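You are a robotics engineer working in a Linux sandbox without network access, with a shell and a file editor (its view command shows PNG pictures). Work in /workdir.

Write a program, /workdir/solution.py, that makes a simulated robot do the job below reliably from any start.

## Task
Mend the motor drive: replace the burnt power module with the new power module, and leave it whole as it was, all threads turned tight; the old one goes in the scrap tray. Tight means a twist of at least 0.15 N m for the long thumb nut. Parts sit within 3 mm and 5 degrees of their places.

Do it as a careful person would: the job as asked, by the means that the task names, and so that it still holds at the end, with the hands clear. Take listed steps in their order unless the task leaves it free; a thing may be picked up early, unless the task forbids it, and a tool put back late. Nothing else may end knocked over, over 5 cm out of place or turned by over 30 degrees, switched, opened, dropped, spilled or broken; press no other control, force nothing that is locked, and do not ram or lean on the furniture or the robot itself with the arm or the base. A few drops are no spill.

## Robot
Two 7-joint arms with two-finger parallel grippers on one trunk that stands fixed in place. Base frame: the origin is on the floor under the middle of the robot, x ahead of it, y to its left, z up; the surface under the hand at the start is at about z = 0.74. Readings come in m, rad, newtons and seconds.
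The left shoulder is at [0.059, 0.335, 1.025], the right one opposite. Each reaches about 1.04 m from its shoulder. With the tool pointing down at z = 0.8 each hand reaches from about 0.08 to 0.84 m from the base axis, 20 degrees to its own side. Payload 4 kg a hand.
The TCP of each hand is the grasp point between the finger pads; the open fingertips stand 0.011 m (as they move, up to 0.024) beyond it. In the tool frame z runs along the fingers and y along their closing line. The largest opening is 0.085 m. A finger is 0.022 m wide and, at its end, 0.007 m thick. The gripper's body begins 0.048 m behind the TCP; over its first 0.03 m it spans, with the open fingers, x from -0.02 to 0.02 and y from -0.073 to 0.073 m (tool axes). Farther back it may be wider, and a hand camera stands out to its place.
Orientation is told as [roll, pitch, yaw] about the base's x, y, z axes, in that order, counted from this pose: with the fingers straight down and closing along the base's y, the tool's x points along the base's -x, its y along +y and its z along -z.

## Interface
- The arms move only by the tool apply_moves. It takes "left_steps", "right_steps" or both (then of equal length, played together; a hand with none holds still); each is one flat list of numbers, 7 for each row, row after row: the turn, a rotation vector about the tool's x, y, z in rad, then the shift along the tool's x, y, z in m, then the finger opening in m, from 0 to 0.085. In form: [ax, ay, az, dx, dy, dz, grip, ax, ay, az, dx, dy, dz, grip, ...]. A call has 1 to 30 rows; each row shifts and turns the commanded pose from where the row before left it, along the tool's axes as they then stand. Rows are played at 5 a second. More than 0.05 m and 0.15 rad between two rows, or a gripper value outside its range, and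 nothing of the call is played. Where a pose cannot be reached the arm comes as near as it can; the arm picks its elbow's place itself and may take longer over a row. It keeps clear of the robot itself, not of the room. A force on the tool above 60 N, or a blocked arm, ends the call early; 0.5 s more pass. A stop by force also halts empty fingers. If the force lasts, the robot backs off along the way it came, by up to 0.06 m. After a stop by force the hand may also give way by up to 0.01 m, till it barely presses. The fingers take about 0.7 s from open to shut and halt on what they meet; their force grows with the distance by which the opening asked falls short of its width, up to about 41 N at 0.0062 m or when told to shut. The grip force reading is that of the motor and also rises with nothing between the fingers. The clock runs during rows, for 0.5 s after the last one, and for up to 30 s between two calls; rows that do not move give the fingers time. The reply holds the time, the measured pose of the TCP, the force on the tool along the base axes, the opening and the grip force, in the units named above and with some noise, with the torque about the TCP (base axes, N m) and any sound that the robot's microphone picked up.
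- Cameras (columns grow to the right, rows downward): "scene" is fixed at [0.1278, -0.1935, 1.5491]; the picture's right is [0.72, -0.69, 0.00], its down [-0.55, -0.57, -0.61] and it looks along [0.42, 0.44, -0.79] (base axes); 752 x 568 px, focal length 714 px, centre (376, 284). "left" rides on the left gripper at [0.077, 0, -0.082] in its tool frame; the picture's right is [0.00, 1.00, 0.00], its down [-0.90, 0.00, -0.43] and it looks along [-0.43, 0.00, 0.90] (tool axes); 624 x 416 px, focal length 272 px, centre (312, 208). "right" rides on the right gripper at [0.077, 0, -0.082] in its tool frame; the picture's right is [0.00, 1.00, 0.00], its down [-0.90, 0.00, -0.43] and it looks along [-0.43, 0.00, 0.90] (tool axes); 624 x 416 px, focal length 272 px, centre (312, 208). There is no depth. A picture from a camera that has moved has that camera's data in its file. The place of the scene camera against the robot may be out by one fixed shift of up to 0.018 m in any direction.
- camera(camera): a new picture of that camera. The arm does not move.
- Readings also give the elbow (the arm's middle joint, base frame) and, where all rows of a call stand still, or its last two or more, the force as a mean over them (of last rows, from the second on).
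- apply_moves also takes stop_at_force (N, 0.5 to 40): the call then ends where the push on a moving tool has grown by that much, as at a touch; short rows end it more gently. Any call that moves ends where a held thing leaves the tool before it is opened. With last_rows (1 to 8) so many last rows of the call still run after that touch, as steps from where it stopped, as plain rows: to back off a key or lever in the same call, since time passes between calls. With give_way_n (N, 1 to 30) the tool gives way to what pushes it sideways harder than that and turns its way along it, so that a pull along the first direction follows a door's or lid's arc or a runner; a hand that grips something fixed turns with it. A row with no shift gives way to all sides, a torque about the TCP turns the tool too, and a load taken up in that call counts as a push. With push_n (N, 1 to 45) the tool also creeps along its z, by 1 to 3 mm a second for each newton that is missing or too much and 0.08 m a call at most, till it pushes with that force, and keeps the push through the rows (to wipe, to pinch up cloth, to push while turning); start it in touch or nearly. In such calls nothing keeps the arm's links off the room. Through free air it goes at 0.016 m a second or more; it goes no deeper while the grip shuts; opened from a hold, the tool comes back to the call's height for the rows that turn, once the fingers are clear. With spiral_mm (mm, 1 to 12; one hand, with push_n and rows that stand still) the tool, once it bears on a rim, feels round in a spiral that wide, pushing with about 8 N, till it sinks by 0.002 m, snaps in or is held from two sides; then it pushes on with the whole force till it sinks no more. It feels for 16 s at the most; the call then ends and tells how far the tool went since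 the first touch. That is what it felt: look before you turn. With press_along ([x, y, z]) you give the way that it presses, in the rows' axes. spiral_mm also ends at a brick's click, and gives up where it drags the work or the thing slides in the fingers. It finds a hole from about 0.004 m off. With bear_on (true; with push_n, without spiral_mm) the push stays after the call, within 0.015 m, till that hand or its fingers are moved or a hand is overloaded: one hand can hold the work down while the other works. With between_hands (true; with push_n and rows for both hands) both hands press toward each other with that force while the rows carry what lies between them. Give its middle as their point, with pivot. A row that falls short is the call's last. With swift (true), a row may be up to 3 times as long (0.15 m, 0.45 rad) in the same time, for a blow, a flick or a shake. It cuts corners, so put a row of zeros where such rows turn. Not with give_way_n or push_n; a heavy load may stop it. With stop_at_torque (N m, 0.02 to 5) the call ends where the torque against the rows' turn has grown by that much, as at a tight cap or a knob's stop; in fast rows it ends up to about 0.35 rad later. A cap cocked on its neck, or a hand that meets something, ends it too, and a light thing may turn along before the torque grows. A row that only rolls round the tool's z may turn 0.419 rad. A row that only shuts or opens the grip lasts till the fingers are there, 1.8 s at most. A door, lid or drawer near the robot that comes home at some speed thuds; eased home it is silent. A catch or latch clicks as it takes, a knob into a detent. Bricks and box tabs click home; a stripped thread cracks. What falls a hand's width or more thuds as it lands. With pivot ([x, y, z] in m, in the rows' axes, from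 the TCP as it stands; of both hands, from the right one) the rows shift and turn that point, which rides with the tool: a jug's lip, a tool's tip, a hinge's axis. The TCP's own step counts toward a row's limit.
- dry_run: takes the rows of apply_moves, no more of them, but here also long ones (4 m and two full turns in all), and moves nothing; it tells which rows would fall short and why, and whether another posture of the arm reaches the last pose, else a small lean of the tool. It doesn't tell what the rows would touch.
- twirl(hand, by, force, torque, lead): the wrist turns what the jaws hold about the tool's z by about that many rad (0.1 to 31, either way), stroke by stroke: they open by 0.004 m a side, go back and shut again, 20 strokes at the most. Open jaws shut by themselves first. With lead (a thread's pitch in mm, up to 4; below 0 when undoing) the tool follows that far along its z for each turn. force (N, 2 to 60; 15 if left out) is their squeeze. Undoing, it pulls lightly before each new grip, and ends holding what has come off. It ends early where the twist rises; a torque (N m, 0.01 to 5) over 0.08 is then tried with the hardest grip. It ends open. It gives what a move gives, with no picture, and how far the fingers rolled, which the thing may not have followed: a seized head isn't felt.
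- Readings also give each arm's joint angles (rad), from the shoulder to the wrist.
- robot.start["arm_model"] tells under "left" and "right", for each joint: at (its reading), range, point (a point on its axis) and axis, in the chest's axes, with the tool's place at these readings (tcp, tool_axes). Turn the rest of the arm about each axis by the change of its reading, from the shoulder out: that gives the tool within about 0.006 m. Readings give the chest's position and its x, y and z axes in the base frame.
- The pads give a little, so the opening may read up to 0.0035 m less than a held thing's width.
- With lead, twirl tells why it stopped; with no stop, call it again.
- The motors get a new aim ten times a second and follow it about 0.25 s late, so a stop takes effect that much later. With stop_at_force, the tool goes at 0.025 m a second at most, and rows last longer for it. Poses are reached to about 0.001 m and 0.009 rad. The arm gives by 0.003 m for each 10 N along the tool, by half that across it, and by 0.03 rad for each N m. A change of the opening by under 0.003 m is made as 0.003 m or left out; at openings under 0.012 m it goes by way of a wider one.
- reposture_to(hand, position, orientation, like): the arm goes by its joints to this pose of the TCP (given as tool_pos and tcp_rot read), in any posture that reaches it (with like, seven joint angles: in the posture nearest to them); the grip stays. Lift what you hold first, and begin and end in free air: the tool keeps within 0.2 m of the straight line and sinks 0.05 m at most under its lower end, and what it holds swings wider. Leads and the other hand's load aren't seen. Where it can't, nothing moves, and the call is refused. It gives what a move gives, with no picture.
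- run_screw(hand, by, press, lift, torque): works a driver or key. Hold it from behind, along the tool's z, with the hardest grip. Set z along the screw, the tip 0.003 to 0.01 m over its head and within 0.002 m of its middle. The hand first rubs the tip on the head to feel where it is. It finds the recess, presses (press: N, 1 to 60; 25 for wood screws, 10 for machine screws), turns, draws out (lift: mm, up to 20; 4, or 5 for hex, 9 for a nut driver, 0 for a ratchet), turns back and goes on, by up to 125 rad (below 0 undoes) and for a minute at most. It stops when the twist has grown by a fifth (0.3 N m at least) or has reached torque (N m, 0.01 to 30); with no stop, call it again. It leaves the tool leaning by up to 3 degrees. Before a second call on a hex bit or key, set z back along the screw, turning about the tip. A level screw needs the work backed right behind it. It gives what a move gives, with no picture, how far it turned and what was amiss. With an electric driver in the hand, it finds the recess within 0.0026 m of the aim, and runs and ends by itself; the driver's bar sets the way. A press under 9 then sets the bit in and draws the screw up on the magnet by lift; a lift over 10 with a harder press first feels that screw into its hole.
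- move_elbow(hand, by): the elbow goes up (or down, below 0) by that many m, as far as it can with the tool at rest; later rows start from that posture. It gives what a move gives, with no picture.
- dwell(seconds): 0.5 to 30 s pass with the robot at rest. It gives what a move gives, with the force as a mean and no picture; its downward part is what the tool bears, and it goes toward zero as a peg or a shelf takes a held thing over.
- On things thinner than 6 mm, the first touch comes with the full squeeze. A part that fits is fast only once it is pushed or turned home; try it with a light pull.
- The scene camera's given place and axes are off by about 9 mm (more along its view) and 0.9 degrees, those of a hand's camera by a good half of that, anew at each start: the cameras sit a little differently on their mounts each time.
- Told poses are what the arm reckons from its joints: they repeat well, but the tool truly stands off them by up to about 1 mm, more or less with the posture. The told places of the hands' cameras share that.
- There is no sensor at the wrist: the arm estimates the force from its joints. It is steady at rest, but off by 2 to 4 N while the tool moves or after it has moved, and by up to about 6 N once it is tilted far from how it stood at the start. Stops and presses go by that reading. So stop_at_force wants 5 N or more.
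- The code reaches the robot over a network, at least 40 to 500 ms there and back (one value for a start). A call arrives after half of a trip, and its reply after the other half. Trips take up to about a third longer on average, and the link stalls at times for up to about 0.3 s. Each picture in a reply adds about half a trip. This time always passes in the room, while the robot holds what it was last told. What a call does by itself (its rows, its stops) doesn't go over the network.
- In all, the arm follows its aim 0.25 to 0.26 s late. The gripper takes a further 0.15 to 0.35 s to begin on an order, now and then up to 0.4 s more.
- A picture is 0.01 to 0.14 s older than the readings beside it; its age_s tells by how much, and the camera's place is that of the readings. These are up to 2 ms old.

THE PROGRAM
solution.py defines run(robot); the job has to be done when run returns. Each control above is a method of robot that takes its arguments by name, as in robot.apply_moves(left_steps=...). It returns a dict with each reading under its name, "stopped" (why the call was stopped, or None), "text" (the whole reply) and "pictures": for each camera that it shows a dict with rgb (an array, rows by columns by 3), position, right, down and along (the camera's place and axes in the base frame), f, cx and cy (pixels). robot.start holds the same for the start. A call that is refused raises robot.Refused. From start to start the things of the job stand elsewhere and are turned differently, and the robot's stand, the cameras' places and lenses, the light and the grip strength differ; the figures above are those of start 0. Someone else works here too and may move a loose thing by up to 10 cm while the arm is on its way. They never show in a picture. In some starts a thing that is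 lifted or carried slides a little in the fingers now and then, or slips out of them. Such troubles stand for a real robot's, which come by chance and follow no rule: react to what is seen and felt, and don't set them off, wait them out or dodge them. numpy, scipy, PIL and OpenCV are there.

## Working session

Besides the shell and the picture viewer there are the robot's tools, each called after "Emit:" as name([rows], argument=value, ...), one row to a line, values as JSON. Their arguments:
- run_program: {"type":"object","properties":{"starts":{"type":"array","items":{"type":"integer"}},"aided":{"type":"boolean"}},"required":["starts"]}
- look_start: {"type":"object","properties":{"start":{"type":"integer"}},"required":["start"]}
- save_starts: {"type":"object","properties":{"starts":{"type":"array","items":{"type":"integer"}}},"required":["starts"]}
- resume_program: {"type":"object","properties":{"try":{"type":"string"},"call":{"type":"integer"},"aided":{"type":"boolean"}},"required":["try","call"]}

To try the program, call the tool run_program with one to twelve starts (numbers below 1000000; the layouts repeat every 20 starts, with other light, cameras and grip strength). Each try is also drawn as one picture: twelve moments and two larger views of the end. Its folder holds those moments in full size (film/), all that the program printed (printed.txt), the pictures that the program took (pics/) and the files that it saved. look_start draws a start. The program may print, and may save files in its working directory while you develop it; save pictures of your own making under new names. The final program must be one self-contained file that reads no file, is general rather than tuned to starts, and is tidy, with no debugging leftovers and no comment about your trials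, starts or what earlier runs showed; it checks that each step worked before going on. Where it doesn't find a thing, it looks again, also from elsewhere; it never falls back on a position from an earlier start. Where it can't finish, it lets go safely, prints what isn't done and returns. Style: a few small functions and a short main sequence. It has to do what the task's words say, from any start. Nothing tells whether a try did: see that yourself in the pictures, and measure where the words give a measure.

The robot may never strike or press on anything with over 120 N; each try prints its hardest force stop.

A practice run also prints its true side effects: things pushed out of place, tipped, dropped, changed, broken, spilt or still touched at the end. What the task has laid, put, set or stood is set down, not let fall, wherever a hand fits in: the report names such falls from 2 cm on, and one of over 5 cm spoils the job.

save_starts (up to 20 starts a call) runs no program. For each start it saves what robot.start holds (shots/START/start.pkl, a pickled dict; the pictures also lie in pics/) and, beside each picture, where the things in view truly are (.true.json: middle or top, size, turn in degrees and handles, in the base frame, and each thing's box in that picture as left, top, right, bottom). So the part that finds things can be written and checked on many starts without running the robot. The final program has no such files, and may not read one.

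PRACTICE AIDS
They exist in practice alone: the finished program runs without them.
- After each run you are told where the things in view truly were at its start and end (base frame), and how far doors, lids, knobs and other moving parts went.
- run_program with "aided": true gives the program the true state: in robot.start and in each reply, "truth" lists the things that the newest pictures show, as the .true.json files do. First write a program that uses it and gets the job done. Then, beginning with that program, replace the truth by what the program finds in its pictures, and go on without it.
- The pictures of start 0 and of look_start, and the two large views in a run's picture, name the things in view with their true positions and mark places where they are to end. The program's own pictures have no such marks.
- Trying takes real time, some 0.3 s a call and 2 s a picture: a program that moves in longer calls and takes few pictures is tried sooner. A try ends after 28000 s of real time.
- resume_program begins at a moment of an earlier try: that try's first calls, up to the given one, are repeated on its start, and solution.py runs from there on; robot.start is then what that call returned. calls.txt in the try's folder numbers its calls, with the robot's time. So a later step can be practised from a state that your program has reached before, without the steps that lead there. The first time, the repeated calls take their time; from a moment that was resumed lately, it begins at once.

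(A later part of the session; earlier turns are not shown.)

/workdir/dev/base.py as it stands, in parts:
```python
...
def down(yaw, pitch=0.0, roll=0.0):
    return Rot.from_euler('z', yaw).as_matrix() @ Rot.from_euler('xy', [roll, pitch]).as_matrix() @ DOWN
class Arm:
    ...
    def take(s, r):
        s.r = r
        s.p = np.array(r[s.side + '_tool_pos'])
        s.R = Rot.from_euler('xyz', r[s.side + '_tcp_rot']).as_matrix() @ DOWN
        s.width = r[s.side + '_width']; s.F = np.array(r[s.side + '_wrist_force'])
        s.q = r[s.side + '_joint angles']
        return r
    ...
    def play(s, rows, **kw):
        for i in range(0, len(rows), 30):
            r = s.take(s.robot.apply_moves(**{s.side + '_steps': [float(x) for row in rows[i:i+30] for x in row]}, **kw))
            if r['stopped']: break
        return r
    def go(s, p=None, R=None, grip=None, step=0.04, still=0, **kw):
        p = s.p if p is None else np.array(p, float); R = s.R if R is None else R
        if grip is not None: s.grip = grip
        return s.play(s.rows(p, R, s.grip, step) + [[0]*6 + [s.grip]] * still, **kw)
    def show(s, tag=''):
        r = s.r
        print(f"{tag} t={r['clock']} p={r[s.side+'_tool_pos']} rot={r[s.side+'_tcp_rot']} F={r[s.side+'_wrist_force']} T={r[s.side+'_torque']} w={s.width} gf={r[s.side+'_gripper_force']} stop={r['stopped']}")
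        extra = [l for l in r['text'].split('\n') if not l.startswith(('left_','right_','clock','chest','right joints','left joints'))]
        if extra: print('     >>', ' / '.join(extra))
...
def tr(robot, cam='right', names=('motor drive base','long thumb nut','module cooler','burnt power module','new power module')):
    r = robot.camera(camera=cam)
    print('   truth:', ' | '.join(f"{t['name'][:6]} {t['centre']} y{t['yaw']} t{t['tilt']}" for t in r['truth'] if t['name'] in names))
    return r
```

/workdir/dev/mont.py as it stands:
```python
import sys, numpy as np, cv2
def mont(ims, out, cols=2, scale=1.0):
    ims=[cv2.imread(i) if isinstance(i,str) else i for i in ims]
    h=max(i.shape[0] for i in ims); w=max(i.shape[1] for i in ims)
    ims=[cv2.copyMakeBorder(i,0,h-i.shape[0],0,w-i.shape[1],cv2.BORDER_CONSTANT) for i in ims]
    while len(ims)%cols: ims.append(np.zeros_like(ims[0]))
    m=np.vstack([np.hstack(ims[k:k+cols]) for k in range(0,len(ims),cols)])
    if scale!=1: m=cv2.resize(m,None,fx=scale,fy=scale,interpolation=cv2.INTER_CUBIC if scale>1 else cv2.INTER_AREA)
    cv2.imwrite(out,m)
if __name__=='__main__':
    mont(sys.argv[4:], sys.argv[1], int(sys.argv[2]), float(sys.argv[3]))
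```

```bash
cd /workdir; head -n 40 runs/004_start0/printed.txt | cut -c1-230; tail -n 3 runs/004_start0/calls.txt;  python3 dev/mont.py tmp/a.png 2 1.0 $(ls runs/004_start0/pics/*right.png | tail -n 4)
```

```text
start t=242.2 p=[0.4995, 0.0202, 0.8385] rot=[-0.012, 0.01, 0.803] F=[1.2, -0.1, 1.5] T=[0.04, 0.09, 0.15] w=0.0248 gf=41.1 stop=None
lift t=243.9 p=[0.4994, 0.0206, 0.879] rot=[-0.012, 0.012, 0.803] F=[0.7, -1.6, 0.8] T=[0.27, -0.02, -0.11] w=0.0248 gf=41.1 stop=None
   truth: long t [0.471, 0.103, 0.796] y-71.0 t0 | long t [0.499, 0.02, 0.847] y44.0 t2
over t=248.7 p=[0.3804, -0.0499, 0.8596] rot=[0.007, 0.005, -1.237] F=[1.2, 0.6, -0.7] T=[0.08, 0.02, 0.05] w=0.0248 gf=40.5 stop=None
over t=250.3 p=[0.3797, -0.0506, 0.8593] rot=[-0.002, 0.002, -1.237] F=[0.7, 0.6, -0.6] T=[0.07, 0.09, 0.11] w=0.0248 gf=41.1 stop=None
over t=251.9 p=[0.3804, -0.0498, 0.8606] rot=[0.001, -0.005, -1.246] F=[0.1, -0.1, -1.5] T=[0.06, 0.03, 0.14] w=0.0248 gf=41.1 stop=None
zero t=253.1 p=[0.3804, -0.0497, 0.8605] rot=[0.001, -0.005, -1.246] F=[0.2, 0.0, -1.5] T=[0.04, 0.03, 0.12] w=0.0248 gf=40.5 stop=None
x-0.5mm t=254.6 p=[0.3796, -0.0493, 0.8602] rot=[0.001, -0.005, -1.246] F=[0.1, 0.2, -1.4] T=[-0.02, 0.01, 0.11] w=0.0248 gf=41.1 stop=None
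x-0.5mm t=256.1 p=[0.3796, -0.0493, 0.8601] rot=[0.001, -0.005, -1.246] F=[0.0, 0.1, -1.3] T=[-0.01, 0.01, 0.09] w=0.0248 gf=40.8 stop=None
   truth: long t [0.471, 0.103, 0.796] y-71.0 t0 | long t [0.38, -0.049, 0.828] y-73.0 t1
low t=258.4 p=[0.3794, -0.0496, 0.7957] rot=[-0.002, 0.002, -1.237] F=[0.0, -0.5, 0.7] T=[0.02, 0.09, 0.13] w=0.0248 gf=40.5 stop=None
   truth: long t [0.471, 0.103, 0.796] y-71.0 t0 | long t [0.379, -0.049, 0.763] y-73.0 t1
touch t=261.7 p=[0.3797, -0.049, 0.7893] rot=[-0.002, 0.002, -1.237] F=[0.4, -1.2, 1.1] T=[0.17, -0.08, 0.03] w=0.0248 gf=41.0 stop=stopped in row 10 (right hand): the force on the tool changed by as much as was asked; the command
     >> stopped in row 10 (right hand): the force on the tool changed by as much as was asked; the commanded pose now lies on the row's line, as far along as the tool got
   truth: long t [0.471, 0.103, 0.796] y-71.0 t0 | long t [0.379, -0.049, 0.757] y-73.0 t1
zero t=263.6 p=[0.3798, -0.049, 0.7893] rot=[-0.002, 0.002, -1.237] F=[0.3, -1.3, 0.9] T=[0.16, -0.08, 0.04] w=0.0248 gf=40.6 stop=None
open t=265.5 p=[0.3798, -0.049, 0.7894] rot=[-0.002, 0.002, -1.237] F=[0.5, -1.2, 0.7] T=[0.19, -0.06, 0.03] w=0.0336 gf=0.0 stop=None
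   truth: long t [0.471, 0.103, 0.796] y-71.0 t0 | long t [0.379, -0.048, 0.757] y-73.0 t0
up t=267.8 p=[0.3795, -0.0487, 0.8697] rot=[0.0, 0.002, -1.237] F=[1.2, 0.5, 0.3] T=[-0.05, 0.29, 0.11] w=0.0449 gf=0.1 stop=None
   truth: long t [0.471, 0.103, 0.796] y-71.0 t0 | long t [0.379, -0.048, 0.757] y-73.0 t0
at t=272.4 p=[0.4709, 0.103, 0.8242] rot=[0.0, -0.005, -1.245] F=[0.9, -0.3, 1.8] T=[0.01, 0.08, 0.17] w=0.0449 gf=0.1 stop=None
   truth: motor  [0.485, 0.061, 0.764] y-71.0 t0 | new po [0.51, -0.106, 0.749] y-88.0 t0 | module [0.485, 0.061, 0.788] y-71.0 t0 | long t [0.471, 0.103, 0.796] y-71.0 t0 | long t [0.379, -0.048, 0.757] y-73.0 t0 | burnt  [0.485,
twirl t=347.8 p=[0.4705, 0.102, 0.8274] rot=[0.0, -0.009, 1.019] F=[0.4, -1.2, -0.5] T=[0.12, 0.02, 0.03] w=0.0376 gf=0.1 stop=None
     >> fingers rolled: -14.835 / strokes: 6
   truth: motor  [0.488, 0.062, 0.764] y-66.0 t0 | new po [0.51, -0.106, 0.749] y-88.0 t0 | module [0.488, 0.062, 0.788] y-66.0 t0 | long t [0.471, 0.102, 0.798] y56.0 t0 | long t [0.379, -0.048, 0.757] y-73.0 t0 | burnt  [0.488, 
twirl t=418.0 p=[0.4698, 0.1017, 0.8303] rot=[0.011, 0.0, 1.005] F=[0.5, 0.0, 0.3] T=[0.0, 0.05, 0.0] w=0.0376 gf=0.0 stop=None
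     >> fingers rolled: -12.566 / strokes: 5
   truth: motor  [0.488, 0.062, 0.764] y-66.0 t0 | new po [0.51, -0.106, 0.749] y-88.0 t0 | module [0.488, 0.062, 0.788] y-66.0 t0 | long t [0.47, 0.102, 0.8] y54.0 t0 | long t [0.379, -0.048, 0.757] y-73.0 t0 | burnt  [0.488, 0.0
twirl t=485.4 p=[0.4684, 0.102, 0.8383] rot=[-0.007, 0.009, 1.007] F=[-0.8, -0.4, -1.1] T=[0.05, -0.36, 0.23] w=0.0248 gf=40.8 stop=it has come off its thread and is still held
     >> fingers rolled: -12.566 / strokes: 5 / stopped: it has come off its thread and is still held
   truth: motor  [0.487, 0.062, 0.764] y-65.0 t0 | new po [0.51, -0.106, 0.749] y-88.0 t0 | module [0.487, 0.062, 0.788] y-65.0 t0 | long t [0.468, 0.102, 0.807] y51.0 t1 | long t [0.379, -0.048, 0.757] y-73.0 t0 | burnt  [0.487, 
lift t=487.6 p=[0.4688, 0.1021, 0.8781] rot=[-0.007, 0.009, 1.007] F=[0.2, 0.5, 0.5] T=[-0.05, 0.05, 0.07] w=0.0248 gf=41.0 stop=None
   truth: long t [0.469, 0.102, 0.847] y51.0 t1 | long t [0.379, -0.048, 0.757] y-73.0 t0
over t=492.8 p=[0.3604, 0.0293, 0.8704] rot=[0.003, 0.003, -1.234] F=[-0.1, 0.5, 0.4] T=[0.04, -0.04, 0.05] w=0.0248 gf=40.6 stop=None
low t=494.5 p=[0.3596, 0.0294, 0.793] rot=[-0.005, 0.0, -1.241] F=[-0.6, 1.3, -1.5] T=[-0.24, -0.32, 0.08] w=0.0248 gf=40.7 stop=None
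   truth: long t [0.36, 0.029, 0.762] y-78.0 t1 | long t [0.379, -0.048, 0.757] y-73.0 t0
touch t=497.8 p=[0.3598, 0.0298, 0.7884] rot=[-0.005, 0.0, -1.241] F=[-0.7, 2.0, -0.9] T=[-0.34, -0.37, 0.26] w=0.0248 gf=40.9 stop=stopped in row 10 (right hand): the force on the tool changed by as much as was asked; the command
     >> stopped in row 10 (right hand): the force on the tool changed by as much as was asked; the commanded pose now lies on the row's line, as far along as the tool got
   truth: long t [0.36, 0.029, 0.757] y-78.0 t1 | long t [0.379, -0.048, 0.757] y-73.0 t0
open t=500.3 p=[0.3598, 0.0298, 0.7884] rot=[-0.005, 0.0, -1.241] F=[-0.7, 1.9, -1.2] T=[-0.32, -0.37, 0.27] w=0.0343 gf=0.0 stop=None
57 510.9 s camera
58 514.0 s apply_moves
59 514.4 s camera
```

View /workdir/tmp/a.png

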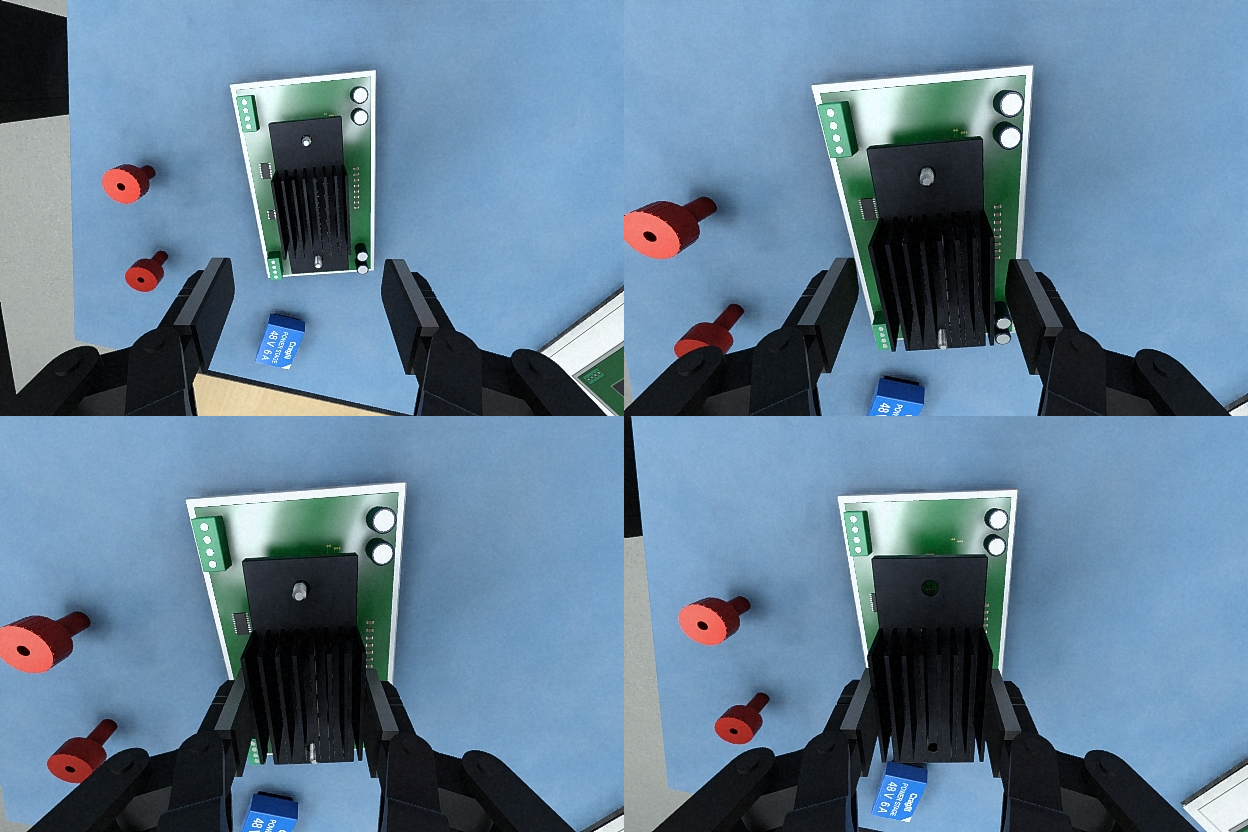

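```bash
cd /workdir; python3 - <<'EOF'
s=open('/workdir/dev/base.py').read()
s=s.replace("""stop={r['stopped']}")""","""stop={(r['stopped'] or '')[:60]}")""")
s=s.replace("'right joints','left joints')","'right joints','left joints','stopped in row')")
open('/workdir/dev/base.py','w').write(s)
EOF
cat dev/base.py > solution.py; cat >> solution.py <<'EOF'
def run(robot):
    robot.start = robot.dwell(seconds=0.5)
    A = Arm(robot, 'right'); A.grip = 0.0
    N = ('module cooler',); M = ('motor drive base', 'burnt power module')
    yaw = np.radians(-68.5)
    A.go(A.p + [0, 0, 0.03])
    A.go([0.61, 0.08, 0.86], down(yaw))
    A.go([0.61, 0.08, 0.778], down(yaw))
    A.go([0.61, 0.08, 0.76], down(yaw), step=0.002, stop_at_force=5); A.show('touch')
    A.play([[0]*6+[0.06]]*2); A.go(A.p + [0, 0, 0.09], grip=0.06); tr(robot, names=N)
    A.go([0.485, 0.0605, 0.84], down(yaw), 0.056, still=2); tr(robot, names=M)
    A.go([0.485, 0.0605, 0.785], down(yaw), still=2); A.show('at mod'); tr(robot, names=M)
    A.play([[0]*7]*2); A.grip = 0; A.show('shut')
    for k in range(6):
        A.play([[0,0,0,0,0,-0.002,0]] + [[0]*7]*2); A.show('lift')
        if k in (1,3,5): tr(robot, names=M)
    A.go(A.p + [0, 0, 0.06], still=2); A.show('lift'); tr(robot, names=M)
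    A.go([0.484, 0.276, 0.86], down(np.radians(-66)))
    A.go([0.484, 0.276, 0.785])
    A.go([0.484, 0.276, 0.765], step=0.002, stop_at_force=5); A.show('touch')
    A.play([[0]*6+[0.05]]*2); A.go(A.p + [0, 0, 0.09], grip=0.06); tr(robot, names=M)
    A.go([0.485, 0.0605, 0.86], down(yaw), 0.085, still=2); tr(robot, names=M)
    A.go([0.485, 0.0605, 0.80], down(yaw), still=2); tr(robot, names=M)
    A.go([0.485+0.05*np.cos(yaw), 0.0605+0.05*np.sin(yaw), 0.79], down(yaw), still=2); tr(robot, names=M)
    A.go(A.p + [0, 0, 0.04])
    A.go([0.485, 0.0605, 0.81], down(np.radians(21), -0.3), still=2); tr(robot, names=M)
    A.go([0.485, 0.0605, 0.87], down(yaw), still=2)
EOF
```

```text
(no output)
```

Emit:
resume_program(try="004_start0", call=59, aided=true)

```text
start 0: the program ran to its end; ended at 578 s after 40 calls; force stops 0; side effects: none; picture: runs/005_start0/film.png
truly, at the start (base frame, m): motor drive base middle [0.484, 0.062, 0.764], turned -72.0 degrees; new power module middle [0.51, -0.106, 0.749], turned -88.0 degrees; module cooler middle [0.484, 0.062, 0.788], turned -72.0 degrees; long thumb nut middle [0.47, 0.104, 0.796], turned -72.0 degrees; long thumb nut middle [0.497, 0.02, 0.796], turned -72.0 degrees; burnt power module middle [0.484, 0.062, 0.764], turned -72.0 degrees; scrap top [0.484, 0.276, 0.744], turned -66.0 degrees; scrap tray middle [0.484, 0.276, 0.754], turned -66.0 degrees; yellow patch plug middle [0.623, -0.288, 0.746], turned -90.0 degrees; yellow patch lead middle [0.513, -0.312, 0.743]; yellow patch plug middle [0.623, -0.336, 0.746], turned -90.0 degrees; radio module middle [0.58, 0.475, 0.749], turned -90.0 degrees; red patch plug middle [0.623, -0.392, 0.746], turned -90.0 degrees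; clip-in fan middle [0.65, 0.465, 0.749], turned -90.0 degrees; red patch lead middle [0.514, -0.416, 0.743]; four-pole plug middle [0.575, 0.535, 0.751], turned -90.0 degrees
truly, at the end (base frame, m): motor drive base middle [0.485, 0.06, 0.764], turned -69.0 degrees; new power module middle [0.51, -0.106, 0.749], turned -88.0 degrees; module cooler middle [0.61, 0.081, 0.754], turned -68.0 degrees; long thumb nut middle [0.36, 0.029, 0.757], turned -78.0 degrees; long thumb nut middle [0.379, -0.048, 0.757], turned -73.0 degrees; burnt power module middle [0.483, 0.274, 0.753], turned -66.0 degrees; scrap top [0.484, 0.276, 0.744], turned -66.0 degrees; scrap tray middle [0.484, 0.276, 0.754], turned -66.0 degrees; radio module middle [0.58, 0.475, 0.749], turned -90.0 degrees; four-pole plug middle [0.575, 0.535, 0.751], turned -90.0 degrees; clip-in fan middle [0.65, 0.465, 0.749], turned -90.0 degrees; three-pole plug middle [0.64, 0.535, 0.751], turned -90.0 degrees; stub antenna middle [0.695, 0.557, 0.772], turned 90.0 degrees; yellow patch plug middle [0.623, -0.288, 0.746], turned -90.0 degrees; yellow patch lead middle [0.513, -0.312, 0.743]; node chassis middle [0.6, 0.66, 0.761], turned -90.0 degrees
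0.2] T=[0.11, -0.36, 0.23] w=0.0444 gf=36.2 stop=stopped in row 7 (right hand): the force on the tool changed
   truth: module [0.61, 0.081, 0.754] y-68.0 t0
   truth: motor  [0.485, 0.06, 0.764] y-69.0 t0 | burnt  [0.485, 0.061, 0.764] y-68.0 t0
at mod t=530.7 p=[0.4855, 0.0602, 0.7853] rot=[0.002, 0.0, -1.203] F=[-1.0, -0.7, 0.2] T=[0.07, -0.23, 0.12] w=0.0564 gf=0.1 stop=
   truth: motor  [0.485, 0.06, 0.764] y-69.0 t0 | burnt  [0.485, 0.061, 0.764] y-68.0 t0
shut t=533.4 p=[0.4854, 0.0602, 0.7851] rot=[0.002, 0.0, -1.203] F=[-1.3, -0.4, 0.4] T=[-0.06, -0.24, 0.14] w=0.0367 gf=41.1 stop=
lift t=534.9 p=[0.4853, 0.0602, 0.7868] rot=[0.002, 0.0, -1.203] F=[-1.6, -0.7, -0.3] T=[0.03, -0.31, 0.04] w=0.0367 gf=40.7 stop=
lift t=536.4 p=[0.4851, 0.0601, 0.7887] rot=[0.002, 0.0, -1.203] F=[-1.2, -0.8, -0.1] T=[0.06, -0.31, 0.03] w=0.0367 gf=40.6 stop=
   truth: motor  [0.485, 0.06, 0.764] y-69.0 t0 | burnt  [0.485, 0.061, 0.768] y-69.0 t0
lift t=538.4 p=[0.4854, 0.0603, 0.7904] rot=[0.002, 0.0, -1.203] F=[-0.8, -1.3, -0.4] T=[0.09, -0.21, -0.04] w=0.0367 gf=41.4 stop=
lift t=539.9 p=[0.4852, 0.0602, 0.793] rot=[0.002, 0.0, -1.203] F=[-0.9, -1.5, -0.4] T=[0.2, -0.15, 0.11] w=0.0367 gf=40.5 stop=
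   truth: motor  [0.485, 0.06, 0.764] y-69.0 t0 | burnt  [0.485, 0.061, 0.772] y-69.0 t0
lift t=541.9 p=[0.4852, 0.0601, 0.7949] rot=[0.002, 0.0, -1.203] F=[0.0, -1.3, -1.0] T=[0.28, -0.03, 0.16] w=0.0367 gf=40.8 stop=
lift t=543.4 p=[0.4852, 0.0603, 0.7965] rot=[0.002, 0.0, -1.203] F=[0.2, -1.1, -1.1] T=[0.22, 0.01, 0.11] w=0.0367 gf=40.9 stop=
   truth: motor  [0.485, 0.06, 0.764] y-69.0 t0 | burnt  [0.485, 0.061, 0.776] y-69.0 t0
lift t=545.7 p=[0.4859, 0.0604, 0.8572] rot=[0.002, 0.0, -1.203] F=[0.8, -1.3, -1.4] T=[0.2, -0.03, 0.08] w=0.0367 gf=40.3 stop=
   truth: motor  [0.485, 0.06, 0.764] y-69.0 t0 | burnt  [0.486, 0.061, 0.836] y-69.0 t0
touch t=556.0 p=[0.4828, 0.274, 0.7748] rot=[0.014, 0.005, -1.153] F=[0.5, -1.2, 0.9] T=[-0.1, 0.03, 0.15] w=0.0367 gf=40.9 stop=stopped in row 18 (right hand): the force on the tool change
   truth: motor  [0.485, 0.06, 0.764] y-69.0 t0 | burnt  [0.483, 0.274, 0.753] y-66.0 t0
   truth: motor  [0.485, 0.06, 0.764] y-69.0 t0 | burnt  [0.483, 0.274, 0.753] y-66.0 t0
   truth: motor  [0.485, 0.06, 0.764] y-69.0 t0 | burnt  [0.483, 0.274, 0.753] y-66.0 t0
   truth: motor  [0.485, 0.06, 0.764] y-69.0 t0 | burnt  [0.483, 0.274, 0.753] y-66.0 t0
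   truth: motor  [0.485, 0.06, 0.764] y-69.0 t0 | burnt  [0.483, 0.274, 0.753] y-66.0 t0
```

```bash
cd /workdir; R=runs/005_start0; cat $R/printed.txt | cut -c1-200; tail -n 1 $R/calls.txt;  python3 dev/mont.py tmp/a.png 2 1.25 $(ls $R/pics/*right.png | sed -n '2p;3p') $(ls $R/pics/*right.png | tail -n 4)
```

```text
touch t=522.6 p=[0.6107, 0.0804, 0.7713] rot=[-0.001, -0.002, -1.194] F=[-1.5, -0.2, -0.2] T=[0.11, -0.36, 0.23] w=0.0444 gf=36.2 stop=stopped in row 7 (right hand): the force on the tool changed
   truth: module [0.61, 0.081, 0.754] y-68.0 t0
   truth: motor  [0.485, 0.06, 0.764] y-69.0 t0 | burnt  [0.485, 0.061, 0.764] y-68.0 t0
at mod t=530.7 p=[0.4855, 0.0602, 0.7853] rot=[0.002, 0.0, -1.203] F=[-1.0, -0.7, 0.2] T=[0.07, -0.23, 0.12] w=0.0564 gf=0.1 stop=
   truth: motor  [0.485, 0.06, 0.764] y-69.0 t0 | burnt  [0.485, 0.061, 0.764] y-68.0 t0
shut t=533.4 p=[0.4854, 0.0602, 0.7851] rot=[0.002, 0.0, -1.203] F=[-1.3, -0.4, 0.4] T=[-0.06, -0.24, 0.14] w=0.0367 gf=41.1 stop=
lift t=534.9 p=[0.4853, 0.0602, 0.7868] rot=[0.002, 0.0, -1.203] F=[-1.6, -0.7, -0.3] T=[0.03, -0.31, 0.04] w=0.0367 gf=40.7 stop=
lift t=536.4 p=[0.4851, 0.0601, 0.7887] rot=[0.002, 0.0, -1.203] F=[-1.2, -0.8, -0.1] T=[0.06, -0.31, 0.03] w=0.0367 gf=40.6 stop=
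   truth: motor  [0.485, 0.06, 0.764] y-69.0 t0 | burnt  [0.485, 0.061, 0.768] y-69.0 t0
lift t=538.4 p=[0.4854, 0.0603, 0.7904] rot=[0.002, 0.0, -1.203] F=[-0.8, -1.3, -0.4] T=[0.09, -0.21, -0.04] w=0.0367 gf=41.4 stop=
lift t=539.9 p=[0.4852, 0.0602, 0.793] rot=[0.002, 0.0, -1.203] F=[-0.9, -1.5, -0.4] T=[0.2, -0.15, 0.11] w=0.0367 gf=40.5 stop=
   truth: motor  [0.485, 0.06, 0.764] y-69.0 t0 | burnt  [0.485, 0.061, 0.772] y-69.0 t0
lift t=541.9 p=[0.4852, 0.0601, 0.7949] rot=[0.002, 0.0, -1.203] F=[0.0, -1.3, -1.0] T=[0.28, -0.03, 0.16] w=0.0367 gf=40.8 stop=
lift t=543.4 p=[0.4852, 0.0603, 0.7965] rot=[0.002, 0.0, -1.203] F=[0.2, -1.1, -1.1] T=[0.22, 0.01, 0.11] w=0.0367 gf=40.9 stop=
   truth: motor  [0.485, 0.06, 0.764] y-69.0 t0 | burnt  [0.485, 0.061, 0.776] y-69.0 t0
lift t=545.7 p=[0.4859, 0.0604, 0.8572] rot=[0.002, 0.0, -1.203] F=[0.8, -1.3, -1.4] T=[0.2, -0.03, 0.08] w=0.0367 gf=40.3 stop=
   truth: motor  [0.485, 0.06, 0.764] y-69.0 t0 | burnt  [0.486, 0.061, 0.836] y-69.0 t0
touch t=556.0 p=[0.4828, 0.274, 0.7748] rot=[0.014, 0.005, -1.153] F=[0.5, -1.2, 0.9] T=[-0.1, 0.03, 0.15] w=0.0367 gf=40.9 stop=stopped in row 18 (right hand): the force on the tool change
   truth: motor  [0.485, 0.06, 0.764] y-69.0 t0 | burnt  [0.483, 0.274, 0.753] y-66.0 t0
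   truth: motor  [0.485, 0.06, 0.764] y-69.0 t0 | burnt  [0.483, 0.274, 0.753] y-66.0 t0
   truth: motor  [0.485, 0.06, 0.764] y-69.0 t0 | burnt  [0.483, 0.274, 0.753] y-66.0 t0
   truth: motor  [0.485, 0.06, 0.764] y-69.0 t0 | burnt  [0.483, 0.274, 0.753] y-66.0 t0
   truth: motor  [0.485, 0.06, 0.764] y-69.0 t0 | burnt  [0.483, 0.274, 0.753] y-66.0 t0
99 578.2 s apply_moves
```

View /workdir/tmp/a.png

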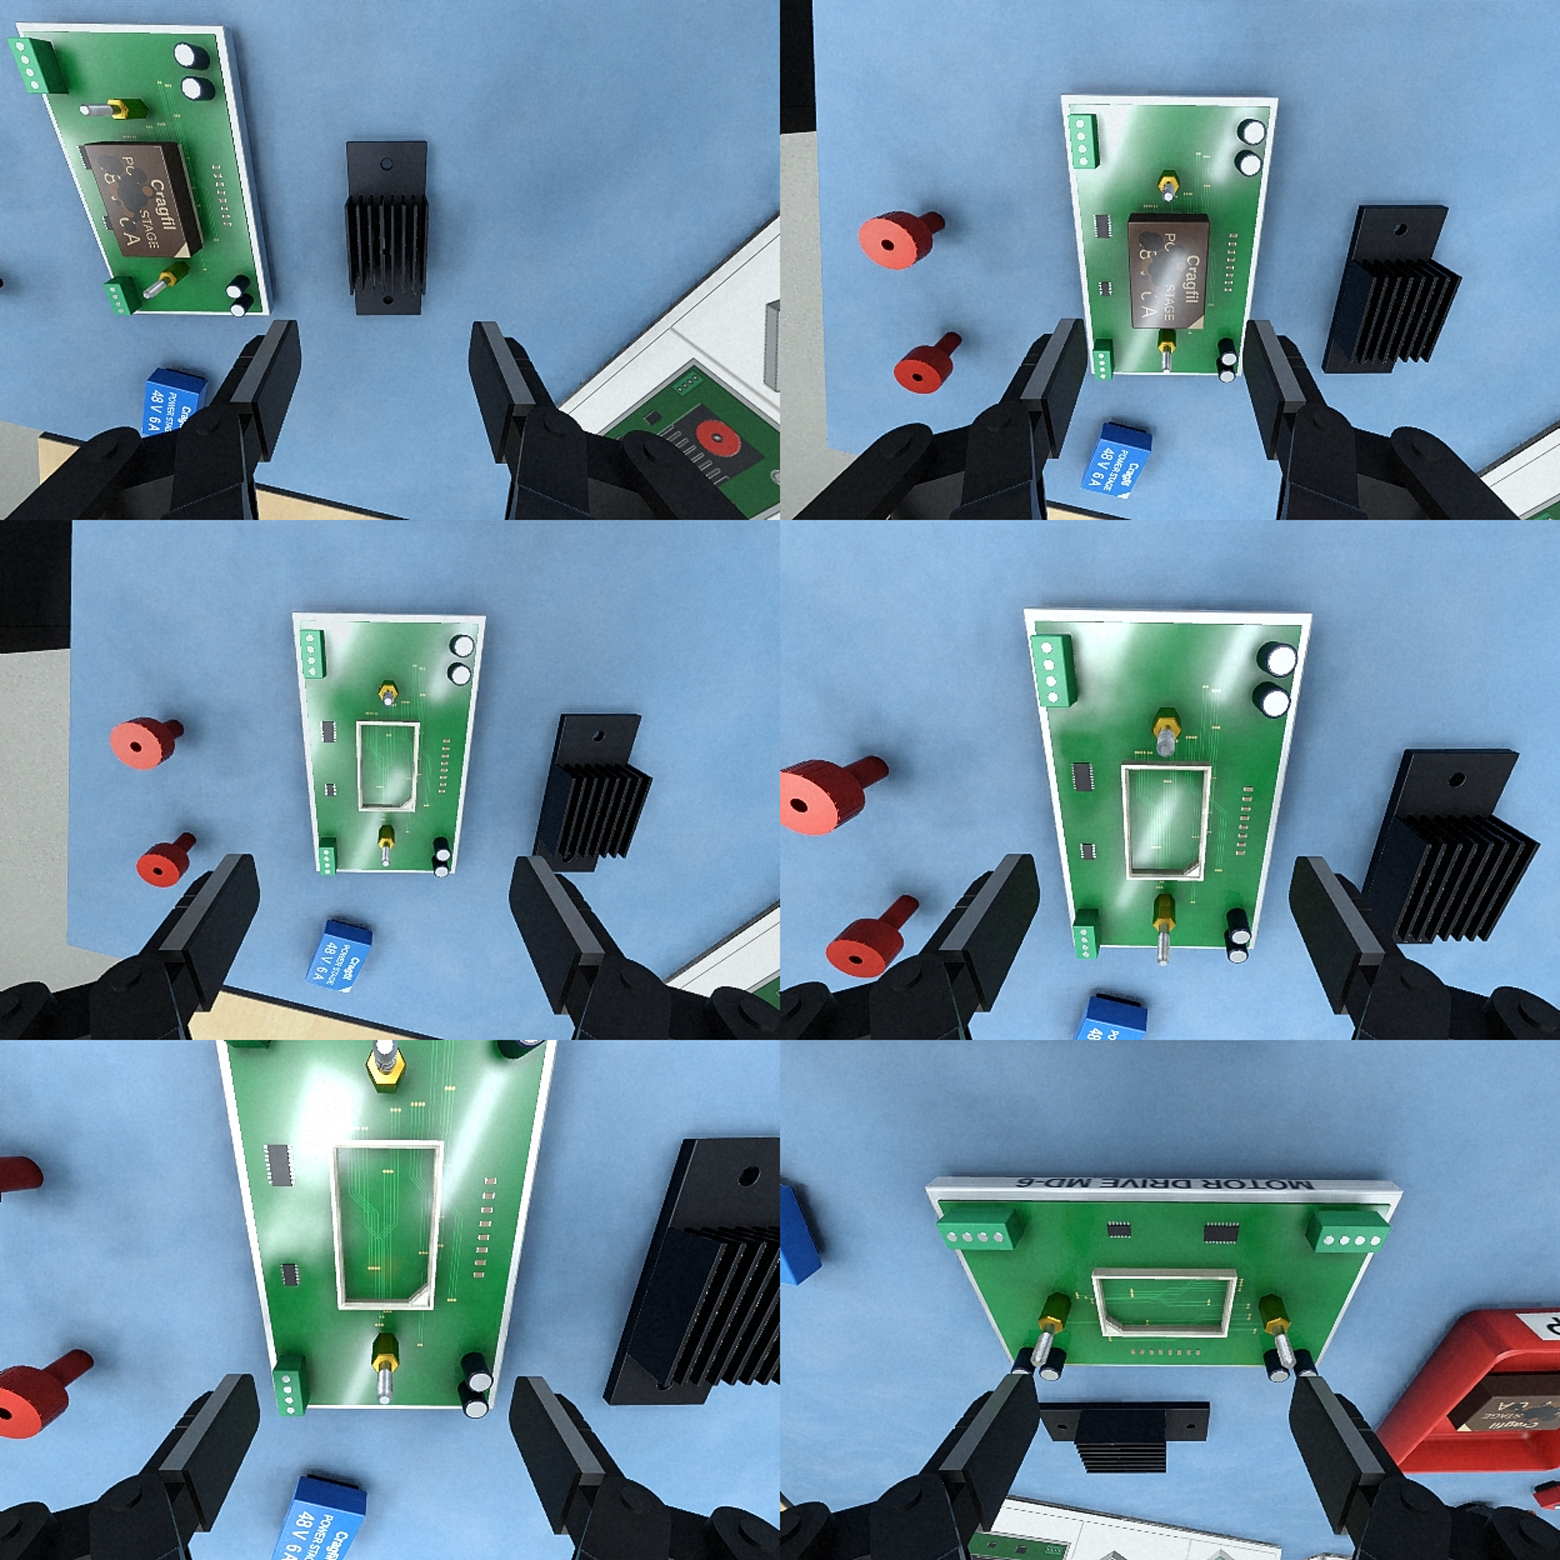

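```bash
cd /workdir; cat dev/base.py > solution.py; cat >> solution.py <<'EOF'
def run(robot):
    robot.start = robot.dwell(seconds=0.5)
    A = Arm(robot, 'right'); A.grip = 0.06
    N = ('motor drive base', 'long thumb nut'); C = ('motor drive base', 'module cooler',); M = ('motor drive base', 'new power module')
    yaw = np.radians(-68.5)
    A.go([0.51, -0.106, 0.84], down(np.radians(-88)), still=1); tr(robot, names=M)
    A.go([0.51, -0.106, 0.77], down(np.radians(-88)), still=1); tr(robot, names=M)
    A.play([[0]*7]*1); A.grip = 0; A.show('shut')
    A.go(A.p + [0, 0, 0.07], still=1); tr(robot, names=M)
    A.go([0.485, 0.0605, 0.84], down(yaw), still=1); tr(robot, names=M)
    A.go([0.485, 0.0605, 0.793], down(yaw), still=2); A.show('over'); tr(robot, names=M)
    A.go([0.485, 0.0605, 0.778], down(yaw), step=0.002, stop_at_force=6); A.show('touch'); tr(robot, names=M)
    A.play([[0]*6+[0.05]]*1); A.go(A.p + [0, 0, 0.06], grip=0.064); tr(robot, names=M)
    A.go([0.61, 0.081, 0.84], down(yaw))
    A.go([0.61, 0.081, 0.771], down(yaw), still=1)
    A.play([[0]*7]*1); A.grip = 0; A.show('shut')
    A.go(A.p + [0, 0, 0.07], still=1)
    A.go([0.485, 0.0605, 0.84], down(yaw), still=1)
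    A.go([0.485, 0.0605, 0.823], down(yaw), still=2); A.show('over'); tr(robot, names=C)
    A.go([0.485, 0.0605, 0.798], down(yaw), step=0.002, stop_at_force=6); A.show('touch'); tr(robot, names=C)
    A.play([[0]*6+[0.06]]*1); A.go(A.p + [0, 0, 0.06], grip=0.06); tr(robot, names=C)
    A.go([0.379, -0.048, 0.85], down(yaw), 0.045)
    A.go([0.379, -0.048, 0.785], down(yaw), still=1)
    A.play([[0]*7]*1); A.grip = 0; A.show('shut')
    A.go(A.p + [0, 0, 0.07], still=1)
    n = np.array([0.485, 0.0605]) + 0.044 * np.array([np.cos(yaw), np.sin(yaw)])
    A.go([*n, 0.855], down(yaw), still=1)
    A.go([*n, 0.838], down(yaw), still=2); A.show('over'); tr(robot, names=N)
    A.go([*n, 0.822], down(yaw), step=0.002, stop_at_force=6); A.show('touch'); tr(robot, names=N)
    for k in range(5):
        A.take(robot.twirl(hand='right', by=31, force=15, torque=0.25, lead=1.0)); A.show('twirl'); tr(robot, names=N)
        if A.r['stopped']: break
EOF
```

```text
(no output)
```

Emit:
resume_program(try="005_start0", call=99, aided=true)

```text
start 0: the program ran to its end; ended at 884 s after 46 calls; force stops 0; side effects: none; picture: runs/006_start0/film.png
truly, at the start (base frame, m): motor drive base middle [0.484, 0.062, 0.764], turned -72.0 degrees; new power module middle [0.51, -0.106, 0.749], turned -88.0 degrees; module cooler middle [0.484, 0.062, 0.788], turned -72.0 degrees; long thumb nut middle [0.47, 0.104, 0.796], turned -72.0 degrees; long thumb nut middle [0.497, 0.02, 0.796], turned -72.0 degrees; burnt power module middle [0.484, 0.062, 0.764], turned -72.0 degrees; scrap top [0.484, 0.276, 0.744], turned -66.0 degrees; scrap tray middle [0.484, 0.276, 0.754], turned -66.0 degrees; yellow patch plug middle [0.623, -0.288, 0.746],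 turned -90.0 degrees; yellow patch lead middle [0.513, -0.312, 0.743]; yellow patch plug middle [0.623, -0.336, 0.746], turned -90.0 degrees; radio module middle [0.58, 0.475, 0.749], turned -90.0 degrees; red patch plug middle [0.623, -0.392, 0.746], turned -90.0 degrees; clip-in fan middle [0.65, 0.465, 0.749], turned -90.0 degrees; red patch lead middle [0.514, -0.416, 0.743]; four-pole plug middle [0.575, 0.535, 0.751], turned -90.0 degrees
truly, at the end (base frame, m): motor drive base middle [0.486, 0.06, 0.764], turned -73.0 degrees; new power module middle [0.486, 0.06, 0.766], turned -73.0 degrees; module cooler middle [0.486, 0.057, 0.792], turned -72.0 degrees; long thumb nut middle [0.36, 0.029, 0.757], turned -78.0 degrees; long thumb nut middle [0.499, 0.018, 0.795], turned 129.0 degrees; burnt power module middle [0.483, 0.274, 0.753], turned -66.0 degrees; scrap top [0.484, 0.276, 0.744], turned -66.0 degrees; scrap tray middle [0.484, 0.276, 0.754], turned -66.0 degrees; radio module middle [0.58, 0.475, 0.749], turned -90.0 degrees; four-pole plug middle [0.575, 0.535, 0.751], turned -90.0 degrees; clip-in fan middle [0.65, 0.465, 0.749], turned -90.0 degrees; three-pole plug middle [0.64, 0.535, 0.751], turned -90.0 degrees; stub antenna middle [0.695, 0.557, 0.772], turned 90.0 degrees; node chassis middle [0.6, 0.66, 0.761], turned -90.0 degrees; brass thumb nut middle [0.695, 0.595, 0.755], turned 90.0 degrees; motor drive leaflet middle [0.912, 0.145, 0.873], turned -100.0 degrees
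p=
   truth: motor  [0.485, 0.06, 0.764] y-69.0 t0 | module [0.485, 0.061, 0.806] y-68.0 t1
touch t=613.9 p=[0.4854, 0.0603, 0.8053] rot=[0.0, 0.007, -1.195] F=[-1.7, -0.5, -0.1] T=[-0.03, -0.25, 0.07] w=0.0439 gf=40.8 stop=stopped in row 13 (right hand): the force on the tool change
   truth: motor  [0.485, 0.06, 0.764] y-69.0 t0 | module [0.486, 0.06, 0.788] y-68.0 t0
   truth: motor  [0.485, 0.06, 0.764] y-69.0 t0 | module [0.486, 0.06, 0.788] y-68.0 t0
shut t=623.0 p=[0.3792, -0.0474, 0.7847] rot=[-0.002, -0.002, -1.194] F=[0.4, -0.2, 1.4] T=[0.05, 0.12, 0.16] w=0.0248 gf=40.7 stop=
over t=627.9 p=[0.5008, 0.0193, 0.8378] rot=[-0.004, 0.005, -1.194] F=[-1.7, -2.0, -1.8] T=[0.15, -0.3, 0.02] w=0.0248 gf=40.7 stop=
   truth: motor  [0.485, 0.06, 0.764] y-69.0 t0 | long t [0.36, 0.029, 0.757] y-78.0 t0 | long t [0.501, 0.019, 0.81] y-73.0 t1
touch t=630.6 p=[0.5006, 0.0197, 0.8291] rot=[0.0, 0.0, -1.194] F=[0.0, -1.0, 0.5] T=[0.12, 0.01, -0.07] w=0.0248 gf=40.6 stop=stopped in row 7 (right hand): the force on the tool changed
   truth: motor  [0.485, 0.06, 0.764] y-69.0 t0 | long t [0.36, 0.029, 0.757] y-78.0 t0 | long t [0.501, 0.019, 0.801] y-73.0 t0
twirl t=695.9 p=[0.5014, 0.0188, 0.8277] rot=[0.007, 0.003, 0.365] F=[0.0, -0.7, -0.9] T=[0.18, -0.01, 0.03] w=0.0376 gf=0.0 stop=
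     >> fingers rolled: 17.279 / strokes: 6
   truth: motor  [0.485, 0.06, 0.764] y-69.0 t0 | long t [0.36, 0.029, 0.757] y-78.0 t0 | long t [0.501, 0.019, 0.799] y15.0 t0
twirl t=769.7 p=[0.5013, 0.0188, 0.8262] rot=[-0.009, -0.007, 0.537] F=[-1.4, -3.1, -0.5] T=[0.52, -0.45, 0.08] w=0.0376 gf=0.1 stop=
     >> fingers rolled: 15.533 / strokes: 6
   truth: motor  [0.485, 0.059, 0.764] y-69.0 t0 | long t [0.36, 0.029, 0.757] y-78.0 t0 | long t [0.501, 0.018, 0.797] y-157.0 t0
twirl t=830.2 p=[0.5008, 0.0181, 0.8257] rot=[0.0, -0.007, 0.533] F=[-1.3, -1.4, -1.1] T=[0.33, -0.04, 0.02] w=0.0372 gf=0.1 stop=
     >> fingers rolled: 12.566 / strokes: 5
   truth: motor  [0.485, 0.059, 0.764] y-69.0 t0 | long t [0.36, 0.029, 0.757] y-78.0 t0 | long t [0.5, 0.018, 0.795] y-160.0 t0
twirl t=882.9 p=[0.5, 0.0173, 0.826] rot=[0.0, 0.002, -2.983] F=[-0.4, -0.5, -1.3] T=[0.12, -0.25, 0.02] w=0.0367 gf=0.1 stop=the twist at the wrist rose to the torque asked for
     >> fingers rolled: 7.54 / strokes: 5 / stopped: the twist at the wrist rose to the torque asked for
   truth: motor  [0.486, 0.06, 0.764] y-73.0 t0 | long t [0.36, 0.029, 0.757] y-78.0 t0 | long t [0.499, 0.018, 0.795] y129.0 t0
```

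```bash
cd /workdir; R=runs/006_start0; head -n 14 $R/printed.txt | cut -c1-200; cat $R/calls.txt | tail -n 18;  python3 dev/mont.py tmp/a.png 2 1.1 $(ls $R/pics/*right.png | sed -n '3p;6p;9p;10p;12p;13p')
```

```text
   truth: motor  [0.485, 0.06, 0.764] y-69.0 t0 | new po [0.51, -0.106, 0.749] y-88.0 t0
   truth: motor  [0.485, 0.06, 0.764] y-69.0 t0 | new po [0.51, -0.106, 0.749] y-88.0 t0
shut t=586.0 p=[0.5099, -0.1065, 0.7704] rot=[0.0, 0.004, -1.536] F=[1.0, -0.9, -0.6] T=[0.23, 0.06, 0.08] w=0.0367 gf=40.3 stop=
   truth: motor  [0.485, 0.06, 0.764] y-69.0 t0 | new po [0.51, -0.106, 0.819] y-88.0 t0
   truth: motor  [0.485, 0.06, 0.764] y-69.0 t0 | new po [0.485, 0.061, 0.82] y-69.0 t0
over t=592.5 p=[0.4853, 0.0601, 0.7932] rot=[0.0, -0.004, -1.197] F=[0.2, -1.4, -1.3] T=[0.18, -0.1, 0.19] w=0.0367 gf=40.8 stop=
   truth: motor  [0.485, 0.06, 0.764] y-69.0 t0 | new po [0.485, 0.06, 0.772] y-69.0 t0
touch t=595.5 p=[0.4854, 0.0606, 0.7848] rot=[-0.005, 0.005, -1.197] F=[-0.7, -1.7, 0.4] T=[0.13, -0.12, 0.02] w=0.0367 gf=41.2 stop=stopped in row 8 (right hand): the force on the tool changed
   truth: motor  [0.485, 0.06, 0.764] y-69.0 t0 | new po [0.485, 0.061, 0.764] y-69.0 t0
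   truth: motor  [0.485, 0.06, 0.764] y-69.0 t0 | new po [0.485, 0.061, 0.764] y-69.0 t0
shut t=605.1 p=[0.6107, 0.0813, 0.7715] rot=[0.004, 0.0, -1.196] F=[0.5, -0.3, -1.3] T=[0.01, -0.03, 0.19] w=0.0439 gf=40.4 stop=
over t=609.9 p=[0.4845, 0.0612, 0.823] rot=[-0.005, -0.004, -1.196] F=[0.4, -1.1, -1.2] T=[0.06, -0.09, 0.12] w=0.0439 gf=40.5 stop=
   truth: motor  [0.485, 0.06, 0.764] y-69.0 t0 | module [0.485, 0.061, 0.806] y-68.0 t1
touch t=613.9 p=[0.4854, 0.0603, 0.8053] rot=[0.0, 0.007, -1.195] F=[-1.7, -0.5, -0.1] T=[-0.03, -0.25, 0.07] w=0.0439 gf=40.8 stop=stopped in row 13 (right hand): the force on the tool change
128 617.6 s camera
129 619.6 s apply_moves
130 621.1 s apply_moves
131 623.0 s apply_moves
132 624.5 s apply_moves
133 626.4 s apply_moves
134 627.9 s apply_moves
135 628.2 s camera
136 630.6 s apply_moves
137 631.0 s camera
138 695.9 s twirl
139 696.3 s camera
140 769.7 s twirl
141 770.0 s camera
142 830.2 s twirl
143 830.6 s camera
144 882.9 s twirl
145 883.2 s camera
```

View /workdir/tmp/a.png

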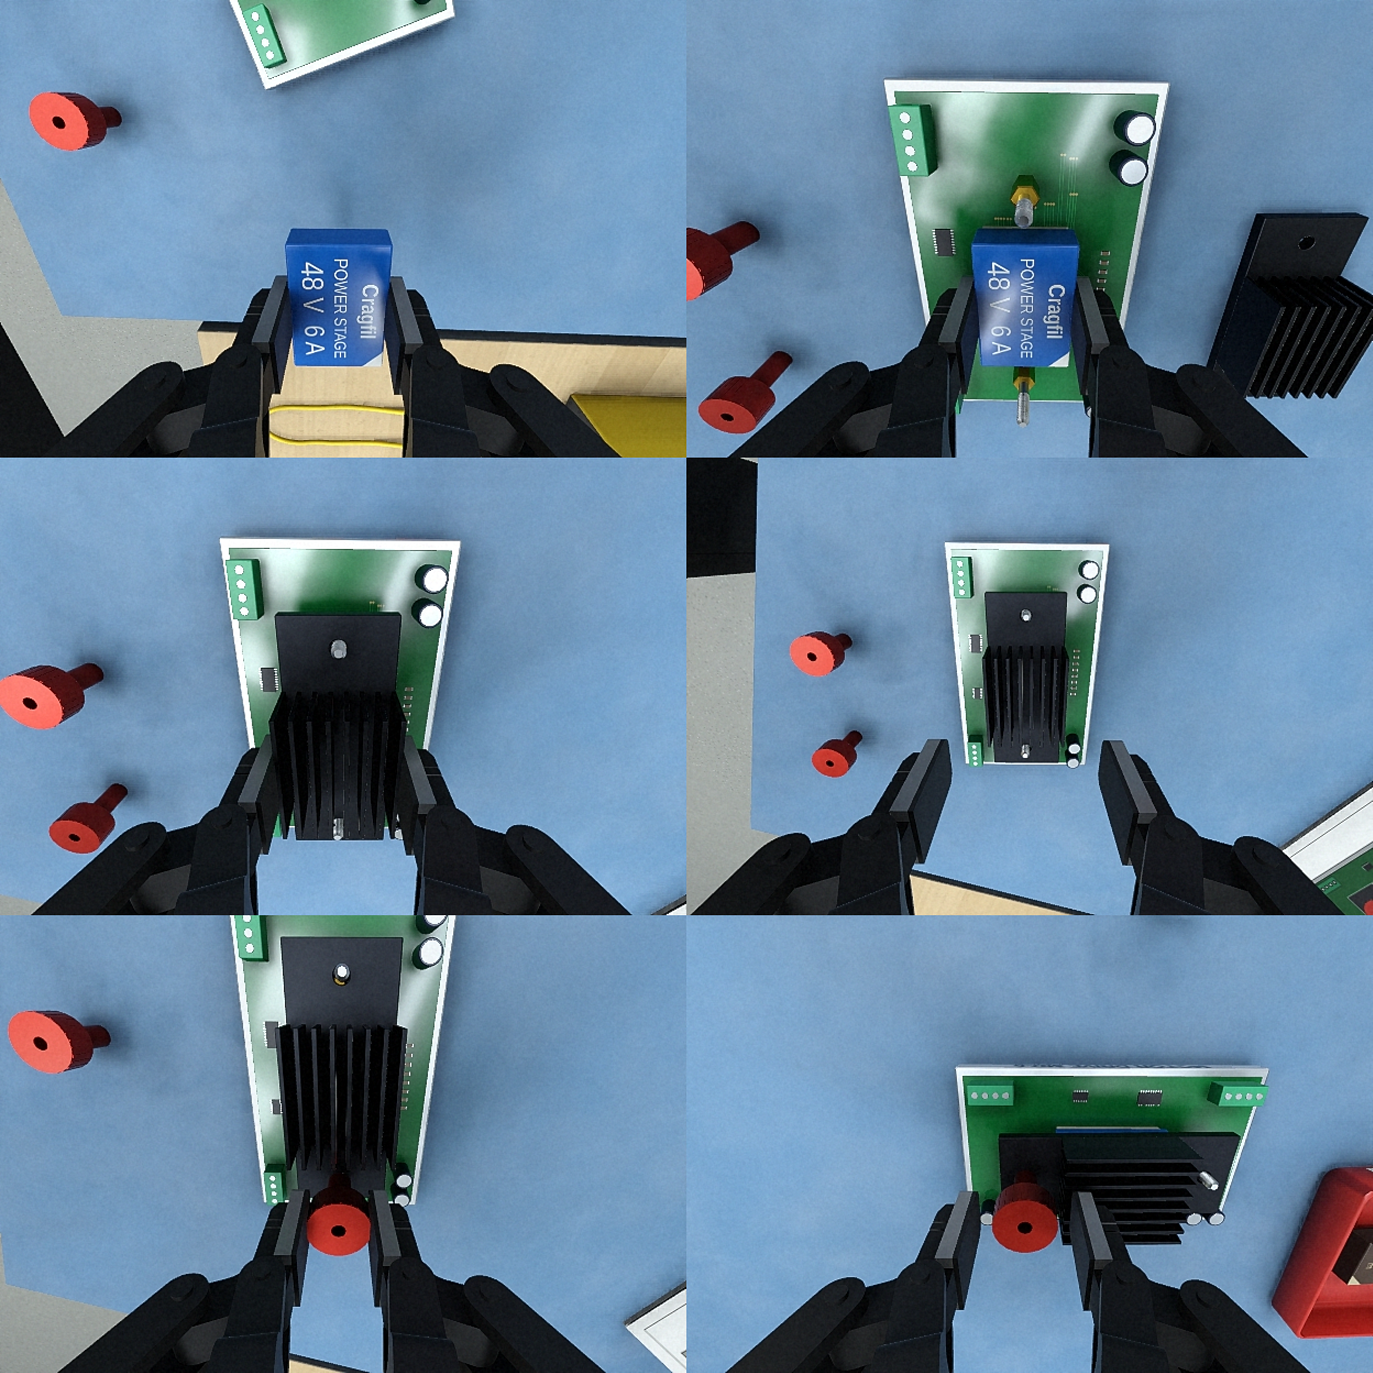

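```bash
cd /workdir; R=runs/006_start0; python3 -c "
import cv2,glob,sys
sys.path.insert(0,'dev')
from mont import mont
fs=sorted(glob.glob('$R/pics/*right.png'))[-2:]
f=cv2.imread('$R/film.png')[600:1000]
mont([cv2.imread(x) for x in fs]+[f[:,:624],f[:,640:1264]],'tmp/a.png',2,1.1)
"
```

```text
(no output)
```

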